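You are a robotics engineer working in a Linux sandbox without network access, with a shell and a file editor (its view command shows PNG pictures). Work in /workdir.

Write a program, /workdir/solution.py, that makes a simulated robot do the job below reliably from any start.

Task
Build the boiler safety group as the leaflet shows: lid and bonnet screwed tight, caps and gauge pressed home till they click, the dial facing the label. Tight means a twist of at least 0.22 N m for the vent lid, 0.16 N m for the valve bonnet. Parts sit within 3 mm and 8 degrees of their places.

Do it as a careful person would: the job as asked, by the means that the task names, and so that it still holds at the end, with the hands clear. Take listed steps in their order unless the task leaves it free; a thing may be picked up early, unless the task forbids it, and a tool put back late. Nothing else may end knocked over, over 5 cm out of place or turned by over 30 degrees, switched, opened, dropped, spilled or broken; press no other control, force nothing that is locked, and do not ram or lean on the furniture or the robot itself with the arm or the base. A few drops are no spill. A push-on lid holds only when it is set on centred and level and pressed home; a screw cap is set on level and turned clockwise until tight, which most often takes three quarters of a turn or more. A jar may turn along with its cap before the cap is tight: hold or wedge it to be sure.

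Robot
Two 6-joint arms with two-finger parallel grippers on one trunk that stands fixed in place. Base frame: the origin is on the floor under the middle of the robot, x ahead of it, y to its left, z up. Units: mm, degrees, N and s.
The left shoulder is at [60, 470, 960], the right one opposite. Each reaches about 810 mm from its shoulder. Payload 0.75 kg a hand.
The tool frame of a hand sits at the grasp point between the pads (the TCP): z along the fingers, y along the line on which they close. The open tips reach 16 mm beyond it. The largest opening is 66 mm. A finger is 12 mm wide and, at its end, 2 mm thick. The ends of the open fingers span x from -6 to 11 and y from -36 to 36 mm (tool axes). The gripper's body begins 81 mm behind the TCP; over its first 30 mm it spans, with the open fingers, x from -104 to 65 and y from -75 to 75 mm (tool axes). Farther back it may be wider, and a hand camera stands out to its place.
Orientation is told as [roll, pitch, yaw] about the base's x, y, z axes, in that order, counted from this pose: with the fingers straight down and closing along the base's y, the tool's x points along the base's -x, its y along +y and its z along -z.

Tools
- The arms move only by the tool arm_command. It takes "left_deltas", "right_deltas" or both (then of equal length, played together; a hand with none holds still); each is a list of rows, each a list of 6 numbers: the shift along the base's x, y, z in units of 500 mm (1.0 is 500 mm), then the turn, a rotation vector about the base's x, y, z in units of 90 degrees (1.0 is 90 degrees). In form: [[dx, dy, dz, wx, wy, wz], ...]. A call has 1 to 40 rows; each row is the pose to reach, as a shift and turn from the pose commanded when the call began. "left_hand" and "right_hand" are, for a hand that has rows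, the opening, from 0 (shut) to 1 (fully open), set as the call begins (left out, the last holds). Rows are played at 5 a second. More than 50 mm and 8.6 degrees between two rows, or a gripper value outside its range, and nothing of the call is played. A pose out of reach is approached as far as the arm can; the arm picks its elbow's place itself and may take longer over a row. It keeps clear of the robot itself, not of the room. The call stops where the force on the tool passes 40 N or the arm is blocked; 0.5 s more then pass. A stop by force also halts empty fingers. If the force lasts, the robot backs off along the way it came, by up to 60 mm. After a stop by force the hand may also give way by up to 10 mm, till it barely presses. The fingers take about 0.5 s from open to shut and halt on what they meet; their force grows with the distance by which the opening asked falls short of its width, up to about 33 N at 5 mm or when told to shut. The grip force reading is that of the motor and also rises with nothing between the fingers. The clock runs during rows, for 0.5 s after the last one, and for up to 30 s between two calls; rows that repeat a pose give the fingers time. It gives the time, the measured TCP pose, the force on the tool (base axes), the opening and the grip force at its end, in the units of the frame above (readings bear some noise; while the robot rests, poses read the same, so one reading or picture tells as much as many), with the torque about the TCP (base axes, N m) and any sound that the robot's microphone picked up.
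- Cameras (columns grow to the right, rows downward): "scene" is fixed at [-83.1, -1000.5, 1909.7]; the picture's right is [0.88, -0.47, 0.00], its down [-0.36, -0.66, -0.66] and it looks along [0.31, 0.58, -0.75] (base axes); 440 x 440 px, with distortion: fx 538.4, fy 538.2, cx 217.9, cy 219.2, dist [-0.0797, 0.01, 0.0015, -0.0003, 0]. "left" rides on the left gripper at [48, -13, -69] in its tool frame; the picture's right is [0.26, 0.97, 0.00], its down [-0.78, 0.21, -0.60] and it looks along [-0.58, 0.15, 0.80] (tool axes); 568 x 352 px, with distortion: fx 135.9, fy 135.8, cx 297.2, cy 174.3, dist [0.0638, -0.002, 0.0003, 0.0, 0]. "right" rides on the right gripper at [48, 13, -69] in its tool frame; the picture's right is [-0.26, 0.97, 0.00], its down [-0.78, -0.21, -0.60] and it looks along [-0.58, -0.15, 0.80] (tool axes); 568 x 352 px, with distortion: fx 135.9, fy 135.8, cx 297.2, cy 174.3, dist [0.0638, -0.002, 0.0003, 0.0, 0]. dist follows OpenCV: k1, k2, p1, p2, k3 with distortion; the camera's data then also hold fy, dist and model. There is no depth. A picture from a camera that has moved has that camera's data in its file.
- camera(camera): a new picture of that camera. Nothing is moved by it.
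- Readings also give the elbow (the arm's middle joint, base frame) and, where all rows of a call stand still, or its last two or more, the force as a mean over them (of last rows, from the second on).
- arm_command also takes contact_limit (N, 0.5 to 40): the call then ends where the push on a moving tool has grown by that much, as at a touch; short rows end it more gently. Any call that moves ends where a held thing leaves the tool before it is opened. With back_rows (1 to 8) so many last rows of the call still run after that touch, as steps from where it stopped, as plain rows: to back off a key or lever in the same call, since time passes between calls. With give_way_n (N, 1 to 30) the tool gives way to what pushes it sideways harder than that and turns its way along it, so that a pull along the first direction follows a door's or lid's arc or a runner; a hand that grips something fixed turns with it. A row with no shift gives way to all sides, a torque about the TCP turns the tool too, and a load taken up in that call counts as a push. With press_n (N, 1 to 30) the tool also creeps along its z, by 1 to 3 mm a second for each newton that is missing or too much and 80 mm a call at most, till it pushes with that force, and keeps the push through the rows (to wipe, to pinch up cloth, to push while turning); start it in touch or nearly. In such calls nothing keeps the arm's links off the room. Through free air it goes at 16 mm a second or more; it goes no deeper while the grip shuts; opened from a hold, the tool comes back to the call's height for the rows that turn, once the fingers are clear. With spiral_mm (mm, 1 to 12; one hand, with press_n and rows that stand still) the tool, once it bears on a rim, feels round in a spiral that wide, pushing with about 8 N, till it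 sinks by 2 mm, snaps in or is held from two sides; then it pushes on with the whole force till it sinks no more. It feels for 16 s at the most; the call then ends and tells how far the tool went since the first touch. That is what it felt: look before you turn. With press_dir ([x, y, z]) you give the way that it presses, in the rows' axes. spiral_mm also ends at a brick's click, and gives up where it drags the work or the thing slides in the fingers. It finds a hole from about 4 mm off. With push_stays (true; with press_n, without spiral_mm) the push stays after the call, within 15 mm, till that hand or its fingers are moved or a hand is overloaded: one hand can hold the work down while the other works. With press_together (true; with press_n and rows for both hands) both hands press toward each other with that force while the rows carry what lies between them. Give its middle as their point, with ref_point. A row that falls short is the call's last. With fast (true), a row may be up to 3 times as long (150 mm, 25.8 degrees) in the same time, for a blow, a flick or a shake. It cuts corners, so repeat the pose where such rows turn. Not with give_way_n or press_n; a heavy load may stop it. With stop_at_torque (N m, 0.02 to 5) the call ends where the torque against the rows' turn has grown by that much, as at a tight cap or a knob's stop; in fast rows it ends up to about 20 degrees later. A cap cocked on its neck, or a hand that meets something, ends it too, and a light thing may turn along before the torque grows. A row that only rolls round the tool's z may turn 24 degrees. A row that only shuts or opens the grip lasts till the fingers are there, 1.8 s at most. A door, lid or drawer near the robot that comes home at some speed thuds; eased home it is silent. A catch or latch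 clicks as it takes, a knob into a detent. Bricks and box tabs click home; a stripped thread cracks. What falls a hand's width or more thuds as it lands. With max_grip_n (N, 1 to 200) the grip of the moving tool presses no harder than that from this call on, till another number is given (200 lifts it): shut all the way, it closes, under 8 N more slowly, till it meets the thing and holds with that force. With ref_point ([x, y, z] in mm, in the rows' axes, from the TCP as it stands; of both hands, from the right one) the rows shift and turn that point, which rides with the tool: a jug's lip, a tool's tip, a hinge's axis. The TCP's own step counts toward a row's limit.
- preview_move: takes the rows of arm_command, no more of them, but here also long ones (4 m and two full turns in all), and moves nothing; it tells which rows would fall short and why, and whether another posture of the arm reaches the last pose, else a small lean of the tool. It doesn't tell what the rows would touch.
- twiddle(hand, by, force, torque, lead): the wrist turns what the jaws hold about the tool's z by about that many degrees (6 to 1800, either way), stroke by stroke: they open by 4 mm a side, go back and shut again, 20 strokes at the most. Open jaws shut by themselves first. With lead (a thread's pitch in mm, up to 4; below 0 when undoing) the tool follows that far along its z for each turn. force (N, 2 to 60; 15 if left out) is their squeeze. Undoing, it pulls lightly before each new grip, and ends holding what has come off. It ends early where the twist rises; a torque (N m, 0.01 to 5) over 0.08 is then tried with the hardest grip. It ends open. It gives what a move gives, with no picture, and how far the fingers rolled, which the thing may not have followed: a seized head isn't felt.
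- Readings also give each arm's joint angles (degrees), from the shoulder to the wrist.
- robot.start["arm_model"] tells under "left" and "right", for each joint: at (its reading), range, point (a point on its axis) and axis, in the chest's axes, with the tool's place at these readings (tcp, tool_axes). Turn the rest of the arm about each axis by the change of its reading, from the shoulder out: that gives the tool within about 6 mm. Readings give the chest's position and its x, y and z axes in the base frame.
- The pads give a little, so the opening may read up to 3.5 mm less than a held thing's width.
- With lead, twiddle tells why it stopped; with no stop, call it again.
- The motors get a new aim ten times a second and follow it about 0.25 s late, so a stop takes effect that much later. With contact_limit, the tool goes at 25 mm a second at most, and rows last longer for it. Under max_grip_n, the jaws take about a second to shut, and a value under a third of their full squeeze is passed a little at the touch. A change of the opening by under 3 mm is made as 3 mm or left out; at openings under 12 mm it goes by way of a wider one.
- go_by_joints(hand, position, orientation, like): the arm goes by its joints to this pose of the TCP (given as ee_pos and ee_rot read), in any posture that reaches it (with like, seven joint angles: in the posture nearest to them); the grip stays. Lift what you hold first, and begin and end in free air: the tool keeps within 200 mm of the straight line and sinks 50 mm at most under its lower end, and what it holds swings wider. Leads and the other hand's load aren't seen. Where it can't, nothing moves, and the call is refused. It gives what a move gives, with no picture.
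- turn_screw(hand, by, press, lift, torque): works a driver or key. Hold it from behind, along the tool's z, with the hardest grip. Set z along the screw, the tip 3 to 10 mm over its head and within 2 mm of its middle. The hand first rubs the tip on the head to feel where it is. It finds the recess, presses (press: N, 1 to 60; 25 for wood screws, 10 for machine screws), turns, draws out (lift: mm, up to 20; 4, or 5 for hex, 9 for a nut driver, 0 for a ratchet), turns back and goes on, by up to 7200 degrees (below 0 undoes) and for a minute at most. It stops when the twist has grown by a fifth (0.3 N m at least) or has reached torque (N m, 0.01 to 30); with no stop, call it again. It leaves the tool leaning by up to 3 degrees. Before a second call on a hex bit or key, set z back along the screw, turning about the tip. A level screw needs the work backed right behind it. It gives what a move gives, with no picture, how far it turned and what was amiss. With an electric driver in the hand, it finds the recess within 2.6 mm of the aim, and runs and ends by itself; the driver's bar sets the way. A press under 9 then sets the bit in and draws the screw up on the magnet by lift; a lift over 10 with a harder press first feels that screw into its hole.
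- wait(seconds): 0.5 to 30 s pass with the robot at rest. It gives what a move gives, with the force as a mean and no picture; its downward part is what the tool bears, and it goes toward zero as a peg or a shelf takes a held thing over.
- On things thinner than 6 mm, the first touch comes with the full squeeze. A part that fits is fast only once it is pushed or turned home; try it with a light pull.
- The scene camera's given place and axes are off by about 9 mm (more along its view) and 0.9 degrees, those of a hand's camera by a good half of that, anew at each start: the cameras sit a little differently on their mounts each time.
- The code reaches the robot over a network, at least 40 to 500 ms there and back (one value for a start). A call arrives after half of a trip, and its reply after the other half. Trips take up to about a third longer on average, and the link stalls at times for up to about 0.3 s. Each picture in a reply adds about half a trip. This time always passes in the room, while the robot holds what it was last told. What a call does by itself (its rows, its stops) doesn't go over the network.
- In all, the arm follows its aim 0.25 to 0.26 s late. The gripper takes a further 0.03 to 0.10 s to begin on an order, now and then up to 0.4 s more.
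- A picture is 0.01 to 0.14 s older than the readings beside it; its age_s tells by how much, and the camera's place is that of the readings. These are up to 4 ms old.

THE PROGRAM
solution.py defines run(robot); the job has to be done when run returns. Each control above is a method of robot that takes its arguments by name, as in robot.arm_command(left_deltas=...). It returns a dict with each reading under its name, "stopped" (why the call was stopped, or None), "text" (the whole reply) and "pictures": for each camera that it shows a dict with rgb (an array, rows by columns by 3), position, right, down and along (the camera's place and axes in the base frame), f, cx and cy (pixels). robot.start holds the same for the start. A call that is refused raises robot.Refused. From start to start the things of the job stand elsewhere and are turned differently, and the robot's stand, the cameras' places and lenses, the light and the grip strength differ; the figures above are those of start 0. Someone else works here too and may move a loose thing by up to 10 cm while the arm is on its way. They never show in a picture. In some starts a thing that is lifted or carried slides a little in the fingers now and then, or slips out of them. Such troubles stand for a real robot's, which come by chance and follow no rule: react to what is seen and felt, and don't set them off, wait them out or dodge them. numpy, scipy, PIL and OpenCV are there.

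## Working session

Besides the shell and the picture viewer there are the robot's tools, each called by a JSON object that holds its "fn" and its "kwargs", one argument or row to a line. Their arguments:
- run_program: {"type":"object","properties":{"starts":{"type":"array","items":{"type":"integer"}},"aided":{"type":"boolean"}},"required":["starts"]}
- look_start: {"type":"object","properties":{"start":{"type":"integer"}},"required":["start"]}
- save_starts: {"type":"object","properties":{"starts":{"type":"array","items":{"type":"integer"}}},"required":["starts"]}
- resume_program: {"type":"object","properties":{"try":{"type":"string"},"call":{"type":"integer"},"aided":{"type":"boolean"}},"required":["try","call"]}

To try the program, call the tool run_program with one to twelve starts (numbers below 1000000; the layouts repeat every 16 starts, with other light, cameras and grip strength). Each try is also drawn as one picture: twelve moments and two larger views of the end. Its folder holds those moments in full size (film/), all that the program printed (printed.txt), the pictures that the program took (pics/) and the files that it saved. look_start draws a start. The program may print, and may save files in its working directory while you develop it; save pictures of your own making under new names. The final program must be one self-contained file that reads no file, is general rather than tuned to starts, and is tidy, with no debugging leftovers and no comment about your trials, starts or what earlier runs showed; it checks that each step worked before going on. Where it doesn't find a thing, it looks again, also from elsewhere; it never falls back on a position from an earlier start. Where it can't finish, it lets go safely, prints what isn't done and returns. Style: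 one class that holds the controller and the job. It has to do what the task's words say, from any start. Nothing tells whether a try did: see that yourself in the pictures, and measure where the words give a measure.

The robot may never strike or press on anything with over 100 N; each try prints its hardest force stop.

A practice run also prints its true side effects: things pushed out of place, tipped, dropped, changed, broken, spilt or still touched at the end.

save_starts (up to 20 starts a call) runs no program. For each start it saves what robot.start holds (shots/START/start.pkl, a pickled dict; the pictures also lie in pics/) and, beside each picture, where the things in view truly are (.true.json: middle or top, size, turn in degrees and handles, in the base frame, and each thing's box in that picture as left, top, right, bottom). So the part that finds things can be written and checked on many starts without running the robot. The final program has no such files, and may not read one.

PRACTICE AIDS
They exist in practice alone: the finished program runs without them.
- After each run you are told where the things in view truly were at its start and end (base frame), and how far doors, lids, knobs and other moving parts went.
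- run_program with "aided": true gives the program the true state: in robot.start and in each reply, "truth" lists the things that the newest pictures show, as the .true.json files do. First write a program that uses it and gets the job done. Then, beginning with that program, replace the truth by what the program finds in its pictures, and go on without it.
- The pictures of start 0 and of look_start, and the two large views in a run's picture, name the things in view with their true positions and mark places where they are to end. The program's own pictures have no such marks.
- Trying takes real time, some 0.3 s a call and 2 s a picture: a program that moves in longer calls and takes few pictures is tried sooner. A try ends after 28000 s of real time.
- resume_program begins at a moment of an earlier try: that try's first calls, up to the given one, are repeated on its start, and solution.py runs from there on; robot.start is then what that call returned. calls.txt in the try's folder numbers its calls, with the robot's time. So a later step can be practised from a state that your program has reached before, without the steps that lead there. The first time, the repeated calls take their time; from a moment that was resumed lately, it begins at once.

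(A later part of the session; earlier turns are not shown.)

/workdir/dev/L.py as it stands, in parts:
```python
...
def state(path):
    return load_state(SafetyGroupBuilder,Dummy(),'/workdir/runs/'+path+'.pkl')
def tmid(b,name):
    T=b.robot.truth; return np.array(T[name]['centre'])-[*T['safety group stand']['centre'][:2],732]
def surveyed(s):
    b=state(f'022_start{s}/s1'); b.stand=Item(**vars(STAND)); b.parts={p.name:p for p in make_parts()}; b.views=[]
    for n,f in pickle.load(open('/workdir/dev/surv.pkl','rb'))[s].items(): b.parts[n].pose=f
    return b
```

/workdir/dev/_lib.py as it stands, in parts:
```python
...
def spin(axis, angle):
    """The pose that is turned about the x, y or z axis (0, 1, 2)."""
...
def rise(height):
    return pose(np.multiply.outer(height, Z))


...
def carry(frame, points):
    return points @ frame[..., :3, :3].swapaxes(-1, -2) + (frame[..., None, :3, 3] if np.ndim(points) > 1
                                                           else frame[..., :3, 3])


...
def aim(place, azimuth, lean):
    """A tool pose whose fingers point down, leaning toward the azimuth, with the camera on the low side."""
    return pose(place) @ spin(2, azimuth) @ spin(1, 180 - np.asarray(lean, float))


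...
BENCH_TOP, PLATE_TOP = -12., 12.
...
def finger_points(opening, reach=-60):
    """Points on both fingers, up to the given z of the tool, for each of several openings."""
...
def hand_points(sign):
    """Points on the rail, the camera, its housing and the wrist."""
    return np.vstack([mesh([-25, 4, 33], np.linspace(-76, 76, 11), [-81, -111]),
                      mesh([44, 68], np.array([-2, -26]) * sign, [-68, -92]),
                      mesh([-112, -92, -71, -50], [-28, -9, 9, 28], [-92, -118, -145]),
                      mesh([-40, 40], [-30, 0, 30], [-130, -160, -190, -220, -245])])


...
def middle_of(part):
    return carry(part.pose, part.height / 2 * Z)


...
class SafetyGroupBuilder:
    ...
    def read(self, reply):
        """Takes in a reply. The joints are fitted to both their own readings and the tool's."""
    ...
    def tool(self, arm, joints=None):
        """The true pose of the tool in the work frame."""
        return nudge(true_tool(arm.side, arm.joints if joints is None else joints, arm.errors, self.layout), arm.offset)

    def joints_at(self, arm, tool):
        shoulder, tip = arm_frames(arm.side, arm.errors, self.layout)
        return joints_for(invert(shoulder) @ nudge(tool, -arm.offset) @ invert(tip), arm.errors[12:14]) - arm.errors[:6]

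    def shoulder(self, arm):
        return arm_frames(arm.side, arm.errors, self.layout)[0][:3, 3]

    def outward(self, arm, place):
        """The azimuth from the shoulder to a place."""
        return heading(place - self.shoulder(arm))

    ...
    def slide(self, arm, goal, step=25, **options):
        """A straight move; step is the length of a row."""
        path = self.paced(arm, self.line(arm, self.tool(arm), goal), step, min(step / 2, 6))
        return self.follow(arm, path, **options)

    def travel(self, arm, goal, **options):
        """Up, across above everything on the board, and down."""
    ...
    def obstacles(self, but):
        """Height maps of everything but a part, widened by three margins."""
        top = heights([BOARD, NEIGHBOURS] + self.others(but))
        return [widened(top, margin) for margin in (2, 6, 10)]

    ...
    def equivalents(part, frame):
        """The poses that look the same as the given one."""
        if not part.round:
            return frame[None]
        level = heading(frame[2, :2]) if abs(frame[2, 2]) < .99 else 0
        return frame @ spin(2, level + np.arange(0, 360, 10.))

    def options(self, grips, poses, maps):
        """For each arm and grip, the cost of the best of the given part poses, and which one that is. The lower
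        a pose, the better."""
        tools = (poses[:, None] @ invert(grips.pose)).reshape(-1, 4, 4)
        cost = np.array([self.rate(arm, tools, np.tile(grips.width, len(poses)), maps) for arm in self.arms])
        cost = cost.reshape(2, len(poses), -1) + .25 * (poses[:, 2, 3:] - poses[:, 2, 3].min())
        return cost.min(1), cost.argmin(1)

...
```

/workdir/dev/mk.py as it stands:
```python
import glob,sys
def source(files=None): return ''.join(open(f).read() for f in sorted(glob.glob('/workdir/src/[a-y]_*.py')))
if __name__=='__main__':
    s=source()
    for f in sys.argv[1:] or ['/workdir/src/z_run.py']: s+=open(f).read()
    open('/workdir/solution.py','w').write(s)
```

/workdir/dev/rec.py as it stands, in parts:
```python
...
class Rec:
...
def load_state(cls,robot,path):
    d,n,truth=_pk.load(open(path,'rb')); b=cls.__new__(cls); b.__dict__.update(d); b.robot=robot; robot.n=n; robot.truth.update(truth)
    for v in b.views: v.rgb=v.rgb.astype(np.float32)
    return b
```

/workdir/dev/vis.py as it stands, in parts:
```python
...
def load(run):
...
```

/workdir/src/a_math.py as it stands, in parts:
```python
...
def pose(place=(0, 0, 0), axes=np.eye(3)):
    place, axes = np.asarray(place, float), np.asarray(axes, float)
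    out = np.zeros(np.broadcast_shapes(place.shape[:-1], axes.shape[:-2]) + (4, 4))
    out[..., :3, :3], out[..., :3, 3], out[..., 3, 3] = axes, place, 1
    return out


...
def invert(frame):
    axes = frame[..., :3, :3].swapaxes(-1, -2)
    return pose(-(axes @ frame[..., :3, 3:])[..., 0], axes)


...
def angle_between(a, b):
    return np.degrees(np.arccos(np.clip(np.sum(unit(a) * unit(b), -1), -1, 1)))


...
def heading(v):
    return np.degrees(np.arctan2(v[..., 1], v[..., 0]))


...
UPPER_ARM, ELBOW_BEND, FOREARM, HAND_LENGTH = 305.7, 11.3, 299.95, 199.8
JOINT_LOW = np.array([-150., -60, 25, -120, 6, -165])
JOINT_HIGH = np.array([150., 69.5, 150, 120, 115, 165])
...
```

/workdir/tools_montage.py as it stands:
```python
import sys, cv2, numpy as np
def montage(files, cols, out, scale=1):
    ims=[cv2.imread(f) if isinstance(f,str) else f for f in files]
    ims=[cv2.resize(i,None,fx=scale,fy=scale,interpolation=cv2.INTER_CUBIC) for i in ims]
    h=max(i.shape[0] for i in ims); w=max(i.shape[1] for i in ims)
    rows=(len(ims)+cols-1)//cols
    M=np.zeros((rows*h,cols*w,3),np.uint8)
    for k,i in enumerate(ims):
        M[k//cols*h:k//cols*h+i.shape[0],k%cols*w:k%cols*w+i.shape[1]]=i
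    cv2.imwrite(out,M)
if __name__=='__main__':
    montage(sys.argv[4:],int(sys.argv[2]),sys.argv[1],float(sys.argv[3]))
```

View /workdir/runs/026_start6/film.png

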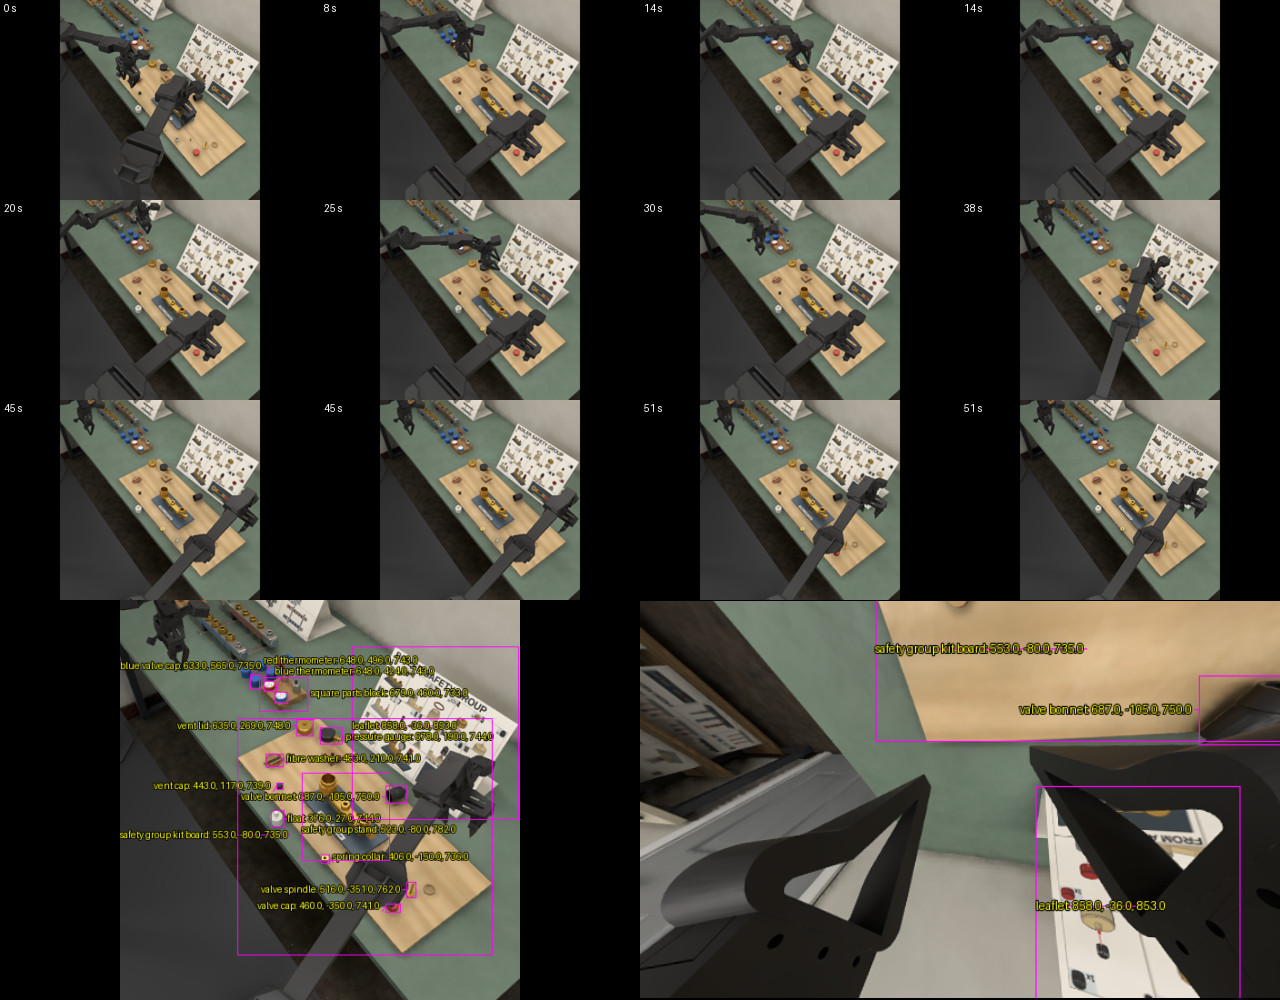

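```bash
cd /workdir/dev; sed -i 's/\[-150., -60, 25, -120, 6, -165\]/[-150., -60, 31, -120, 6, -165]/' ../src/a_math.py; cat > t0.py <<'E'
from L import *
B=pickle.load(open('surv.pkl','rb'))
for s in (2,3,7,11,12):
    b=state(f'026_start{s}/s1'); B[s]={n:p.pose for n,p in b.parts.items()}
    for n,p in b.parts.items():
        e=middle_of(p)-tmid(b,n) if p.pose is not None else np.ones(3)*99
        if np.linalg.norm(e)>4: print(s,n,e)
pickle.dump(B,open('surv.pkl','wb'))
E
python t0.py; sed -i "s|b=state(f'022_start{s}/s1'); b.stand|b=state(f'02{6 if s in (2,3,7,11,12) else 2}_start{s}/s1'); b.stand|" L.py; cat > t.py <<'E'
from L import *
for s in map(int,sys.argv[1:]):
    b=surveyed(s)
    for n in ('valve bonnet','pressure gauge'):
        p=b.parts[n]; maps=b.obstacles(p); c,f=b.options(p.grips,b.equivalents(p,p.pose),maps); ok=np.isfinite(c); c=c+p.grips.cost
        k,g=np.unravel_index(c.argmin(),c.shape); T=b.equivalents(p,p.pose)[f[k,g]]@invert(p.grips.pose[g])
        print(s,n[-6:],'mid',middle_of(p).round(),'r %.0f'%min(np.linalg.norm((middle_of(p)-b.shoulder(a))[:2]) for a in b.arms),'axis %.0f'%heading(p.pose[:3,2]),'ok',ok.sum(1),'min %.0f'%c.min(),'w',p.grips.width[g],'lean %.0f roll %.2f'%(angle_between(T[:3,2],-Z),T[2,1]),b.joints_at(b.arms[k],T).round(),flush=True)
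E
(python t.py 0 1 2 3 4 5 7 8 > o1.txt & sleep 1; python t.py 9 10 11 12 13 14 15 > o2.txt; wait); cat o1.txt o2.txt
```

```text
3 fibre washer [ 2.26 -2.11 -7.5 ]
7 valve bonnet [ 2.53 -1.31 -2.91]
12 float [99. 99. 99.]
12 fibre washer [-0.94 -2.52  4.5 ]
12 spring [99. 99. 99.]
0 bonnet mid [ 149. -168.   18.] r 635 axis 160 ok [  0 858] min 3 w 34.6 lean 38 roll 0.00 [ 36.  60.  59. -47.  49.  83.]
0  gauge mid [165. -66.  12.] r 698 axis -0 ok [ 0 49] min 16 w 49.6 lean 45 roll -0.00 [ 37.  67.  49. -39.  28.  50.]
1 bonnet mid [ 137. -103.   18.] r 685 axis -80 ok [  0 159] min 26 w 34.6 lean 35 roll -0.50 [ 28.  62.  53.  13.  30. -85.]
1  gauge mid [154. 177.  12.] r 698 axis 30 ok [56  0] min 18 w 49.6 lean 45 roll 0.00 [-31.  65.  54.  35.  21. -44.]
2 bonnet mid [ 117. -164.   18.] r 679 axis -130 ok [  0 330] min 5 w 34.6 lean 33 roll 0.00 [ 35.  62.  53.  18.  33. -22.]
2  gauge mid [149. 333.  12.] r 566 axis 90 ok [1000    0] min 3 w 49.6 lean 15 roll 0.00 [  5.  56.  61. -18.  62.  85.]
3 bonnet mid [135. -17.  18.] r 652 axis 90 ok [859  15] min 9 w 34.6 lean 34 roll 0.17 [-32.  59.  58. -37.  42.  85.]
3  gauge mid [142. 342.  12.] r 513 axis 20 ok [886   0] min 2 w 49.6 lean 10 roll 0.00 [ -7.  45.  82.   5.  45. -30.]
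4 bonnet mid [ 162. -124.   21.] r 685 axis -170 ok [  0 232] min 7 w 34.6 lean 38 roll 0.00 [ 37.  63.  51. -28.  35.  48.]
4  gauge mid [105.  54.  12.] r 654 axis 160 ok [0 0] min inf w 49.6 lean 90 roll -0.00 [-46.  94.  11.  62. 145.  68.]
5 bonnet mid [  90. -504.    6.] r 504 axis 160 ok [   0 1271] min 1 w 34.6 lean 8 roll 0.00 [ 0. 43. 88. -6. 41. 23.]
5  gauge mid [161.  32.  12.] r 719 axis -10 ok [6 0] min 25 w 49.6 lean 50 roll 0.00 [-32.  68.  48. -25.  17.  21.]
7 bonnet mid [ 149. -139.   15.] r 685 axis -80 ok [  0 466] min 29 w 52.0 lean 35 roll -0.05 [  29.   63.   53.  -16.   32. -151.]
7  gauge mid [108. -52.  12.] r 693 axis 180 ok [0 0] min inf w 49.6 lean 90 roll -0.00 [-48.  91.  11.  44. 162.  41.]
8 bonnet mid [ 215. -332.    6.] r 675 axis -70 ok [0 0] min inf w 34.6 lean 87 roll 0.00 [ -41.   94.   12. -114.   31.  -63.]
8  gauge mid [111. 165.  36.] r 556 axis 0 ok [722   0] min 0 w 23.6 lean 10 roll 0.00 [-19.  47.  72.   0.  51. -11.]
9 bonnet mid [ 112. -195.   18.] r 593 axis -80 ok [   0 1232] min 2 w 34.6 lean 23 roll 0.00 [ 29.  59.  56.  22.  61. -82.]
9  gauge mid [201. 240.   3.] r 593 axis -90 ok [28  0] min 20 w 49.6 lean 30 roll -0.00 [-26.  55.  69.  39.  46. -83.]
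10 bonnet mid [169. -19.  18.] r 734 axis 180 ok [30  0] min 35 w 34.6 lean 47 roll -0.34 [-32.  67.  47.  21.  22. -55.]
10  gauge mid [166.  60.  12.] r 695 axis -20 ok [42  0] min 14 w 49.6 lean 40 roll 0.00 [-25.  66.  47.   5.  27.  -9.]
11 bonnet mid [ 131. -224.   18.] r 698 axis -10 ok [  0 289] min 17 w 34.6 lean 47 roll -0.00 [ 32.  67.  49. -55.  38.  73.]
11  gauge mid [146. 191.  39.] r 712 axis 0 ok [200   0] min 9 w 49.6 lean 45 roll 0.00 [-19.  62.  51. -21.  24.  24.]
12 bonnet mid [ 163. -251.   18.] r 718 axis 50 ok [  0 163] min 24 w 34.6 lean 48 roll -0.17 [ 12.  67.  49.  51.  28. -79.]
12  gauge mid [114. 135.  12.] r 711 axis -60 ok [6 0] min 23 w 49.6 lean 50 roll -0.00 [-23.  67.  50. -49.  24.  67.]
13 bonnet mid [ 149. -269.   18.] r 677 axis 110 ok [  0 765] min 22 w 52.0 lean 35 roll -0.05 [24. 61. 56. -7. 31. 16.]
13  gauge mid [ 88. -53.  15.] r 711 axis -0 ok [0 0] min inf w 49.6 lean 90 roll -0.00 [ -32.   84.   45. -139.   46.  -35.]
14 bonnet mid [138. -82.  18.] r 716 axis 80 ok [ 0 76] min 30 w 34.6 lean 46 roll -0.34 [ 35.  67.  47.  38.  29. -79.]
14  gauge mid [100. 153.   9.] r 574 axis 0 ok [34  0] min 19 w 49.6 lean 15 roll 0.00 [-23.  54.  64. -11.  51.  49.]
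15 bonnet mid [ 132. -162.   18.] r 658 axis 150 ok [  0 720] min 12 w 34.6 lean 34 roll 0.17 [ 32.  63.  51. -33.  47.  85.]
15  gauge mid [146. 161.  12.] r 709 axis -120 ok [0 0] min inf w 49.6 lean 90 roll -0.00 [-24.  92.  12. -59. 156. -58.]
```

```bash
cd /workdir/dev; cat > x3.py <<'E'

def run(robot):
    r=Rec(robot); b=load_state(SafetyGroupBuilder,r,'/workdir/runs/026_start3/s1.pkl'); b.read(robot.start); arm=b.arms[1]; P=np.array([150,-600,0.]); out=[]
    pts=np.vstack([hand_points(arm.sign),finger_points(66)])
    for lean,roll in ((30,0),(58,0),(66,0),(75,0),(85,0),(70,20),(70,40),(70,60),(60,90),(70,-20),(70,-40),(70,-60),(60,-90),(50,-130),(50,-160),(50,130),(50,160)):
        g=aim(P,b.outward(arm,P),lean)@spin(2,roll); low=carry(g,pts)[:,2].min(); g=rise(BENCH_TOP-low)@g
        b.travel(arm,rise(35)@g,opening=66); b.slide(arm,rise(22)@g,step=6); ok=b.slide(arm,rise(-30)@g,step=4,contact_limit=9,free=False); T=b.tool(arm)
        k=carry(T,pts)[:,2].argmin(); print(lean,roll,ok,'d',-T[2,:3],'support %.1f'%(T[2,3]-BENCH_TOP),'model %.1f'%(T[2,3]-carry(T,pts)[k,2]),pts[k].round(),arm.force.round())
        b.slide(arm,rise(40)@T,step=10)
E
python mk.py rec.py xh.py x3.py
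```

```text
(no output)
```

{"fn": "resume_program", "kwargs": {
  "try": "026_start3",
  "call": 44,
  "aided": true
}}

```text
start 3: the program crashed; ended at 392 s after 73 calls; force stops 1, the hardest at 41 N; side effects: none; picture: runs/027_start3/film.png
truly, at the start (base frame, mm): float middle [498.0, 466.0, 744.0], turned -93.0 degrees; fibre washer middle [383.0, 360.0, 741.0], turned -90.0 degrees; valve spindle middle [344.0, -176.0, 762.0], turned -107.0 degrees; spring middle [348.0, -13.0, 749.0], turned -90.0 degrees; spring collar middle [313.0, -115.0, 736.0], turned 55.0 degrees; vent lid middle [578.0, 158.0, 748.0], turned 161.0 degrees; vent cap middle [494.0, 268.0, 739.0], turned 46.0 degrees; valve bonnet middle [558.0, 54.0, 750.0], turned 93.0 degrees; valve cap middle [444.0, -173.0, 741.0], turned -72.0 degrees; pressure gauge middle [565.0, 411.0, 744.0], turned 113.0 degrees; safety group stand middle [423.0, 70.0, 782.0], turned -90.0 degrees; safety group kit board middle [453.0, 70.0, 735.0], turned -90.0 degrees; leaflet middle [730.0, 132.0, 853.0], turned -89.0 degrees
truly, at the end (base frame, mm): float middle [498.0, 466.0, 744.0], turned -93.0 degrees; fibre washer middle [383.0, 360.0, 741.0], turned -90.0 degrees; valve spindle middle [344.0, -176.0, 762.0], turned -107.0 degrees; spring middle [348.0, -13.0, 749.0], turned -90.0 degrees; spring collar middle [313.0, -115.0, 736.0], turned 55.0 degrees; vent lid middle [578.0, 158.0, 748.0], turned 161.0 degrees; vent cap middle [494.0, 268.0, 739.0], turned 46.0 degrees; valve cap middle [444.0, -173.0, 741.0], turned -72.0 degrees; pressure gauge middle [565.0, 411.0, 744.0], turned 113.0 degrees; blue thermometer middle [548.0, 574.0, 743.0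], turned -90.0 degrees; air vent middle [610.0, 574.0, 762.0], turned -90.0 degrees; red thermometer middle [548.0, 646.0, 743.0], turned -90.0 degrees; square parts block middle [579.0, 610.0, 733.0], turned -90.0 degrees; air vent middle [610.0, 646.0, 762.0], turned -90.0 degrees
30 0 False d [0.5  0.   0.86] support 18.7 model 17.6 [ 7. 34. 16.] [-3. -2.  4.]
58 0 True d [ 0.79 -0.02  0.61] support -24.9 model 16.3 [  7. -34.  16.] [-3. -0.  2.]
66 0 True d [0.88 0.05 0.48] support -9.9 model 28.5 [ 68.  26. -68.] [-2.  0.  2.]
75 0 True d [0.94 0.11 0.33] support 4.5 model 44.5 [ 68.  26. -68.] [-2.  1.  2.]
85 0 True d [ 0.94 -0.31  0.14] support 20.8 model 54.3 [ 68.   2. -68.] [-2. -0.  3.]
70 20 True d [ 0.8  -0.45  0.41] support -8.9 model 28.7 [ 27. -60. -48.] [-2. -0.  3.]
70 40 True d [ 0.58 -0.69  0.42] support -3.8 model 39.2 [ 19. -63. -37.] [-2.  0.  2.]
70 60 True d [ 0.3  -0.86  0.42] support 3.9 model 44.2 [ 19. -63. -37.] [-2.  1.  2.]
60 90 True d [-0.24 -0.77  0.59] support -10.0 model 36.7 [ -3. -34.  16.] [-3. -0.  2.]
70 -20 False d [0.77 0.49 0.41] support 31.1 model 36.9 [ 68.  26. -68.] [ 0. -1. -0.]
70 -40 False d [0.52 0.74 0.43] support 38.1 model 40.7 [ 19.  63. -37.] [ 1. -0.  4.]
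70 -60 False d [0.23 0.88 0.42] support 39.8 model 44.2 [ 19.  63. -37.] [-0.  0.  4.]
60 -90 False d [-0.33  0.73  0.59] support 35.4 model 35.6 [-3. 34. 16.] [-4. -2.  5.]
50 -130 False d [-0.67  0.15  0.73] support 18.1 model 18.6 [-3. 34. 16.] [-3. -0.  5.]
50 -160 False d [-0.65 -0.19  0.73] support 19.2 model 20.0 [ -3. -34.  16.] [ 1. -0.  1.]
50 130 True d [-0.64 -0.27  0.72] support -13.7 model 22.6 [ -3. -34.  16.] [-2.  1.  2.]
Traceback (most recent call last):
  File "solution.py", line 1353, in run
    b.travel(arm,rise(35)@g,opening=66); b.slide(arm,rise(22)@g,step=6); ok=b.slide(arm,rise(-30)@g,step=4,contact_limit=9,free=False); T=b.tool(arm)
    ~~~~~~~~^^^^^^^^^^^^^^^^^^^^^^^^^^^
  File "solution.py", line 895, in travel
    raise Trouble(f'the {arm.side} arm was stopped on its way')
<run_path>.Trouble: the right arm was stopped on its way
```

```bash
cd /workdir; ls; wc -l src/*.py dev/*.py; cat dev/mk.py
```

```text
dev
pics
runs
shots
solution.py
src
start0
tools_montage.py
v
   172 src/a_math.py
    68 src/b_shapes.py
   268 src/c_edges.py
   110 src/d_parts.py
   128 src/e_find.py
   318 src/k_robot.py
    67 src/l_find.py
    83 src/m_plan.py
    44 dev/L.py
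  1214 dev/_lib.py
    16 dev/a1.py
    10 dev/a2.py
    10 dev/a3.py
    18 dev/a4.py
    53 dev/a5.py
    26 dev/a6.py
    30 dev/a7.py
    34 dev/a8.py
    17 dev/a9.py
    25 dev/b1.py
    12 dev/b2.py
    38 dev/b3.py
     4 dev/b4.py
    16 dev/b5.py
    10 dev/b6.py
    17 dev/b7.py
    20 dev/b8.py
    16 dev/b9.py
    38 dev/base.py
    22 dev/c1.py
    55 dev/c2.py
    48 dev/c3.py
    33 dev/c4.py
    15 dev/d1.py
    14 dev/d10.py
    14 dev/d2.py
    11 dev/d3.py
    20 dev/d4.py
    16 dev/d5.py
    16 dev/d6.py
    22 dev/d7.py
    15 dev/d8.py
    13 dev/d9.py
    23 dev/e1.py
    39 dev/e2.py
    40 dev/e3.py
   125 dev/edges.py
    13 dev/f1.py
    20 dev/f2.py
    13 dev/f3.py
    40 dev/fing.py
    22 dev/geo.py
    25 dev/kin.py
     3 dev/m.py
     6 dev/mk.py
    41 dev/rec.py
     7 dev/t.py
     8 dev/t0.py
    53 dev/vis.py
    10 dev/x1.py
    17 dev/x2.py
     9 dev/x3.py
     3 dev/x4.py
    91 dev/xh.py
  3804 total
import glob,sys
def source(files=None): return ''.join(open(f).read() for f in sorted(glob.glob('/workdir/src/[a-y]_*.py')))
if __name__=='__main__':
    s=source()
    for f in sys.argv[1:] or ['/workdir/src/z_run.py']: s+=open(f).read()
    open('/workdir/solution.py','w').write(s)
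```

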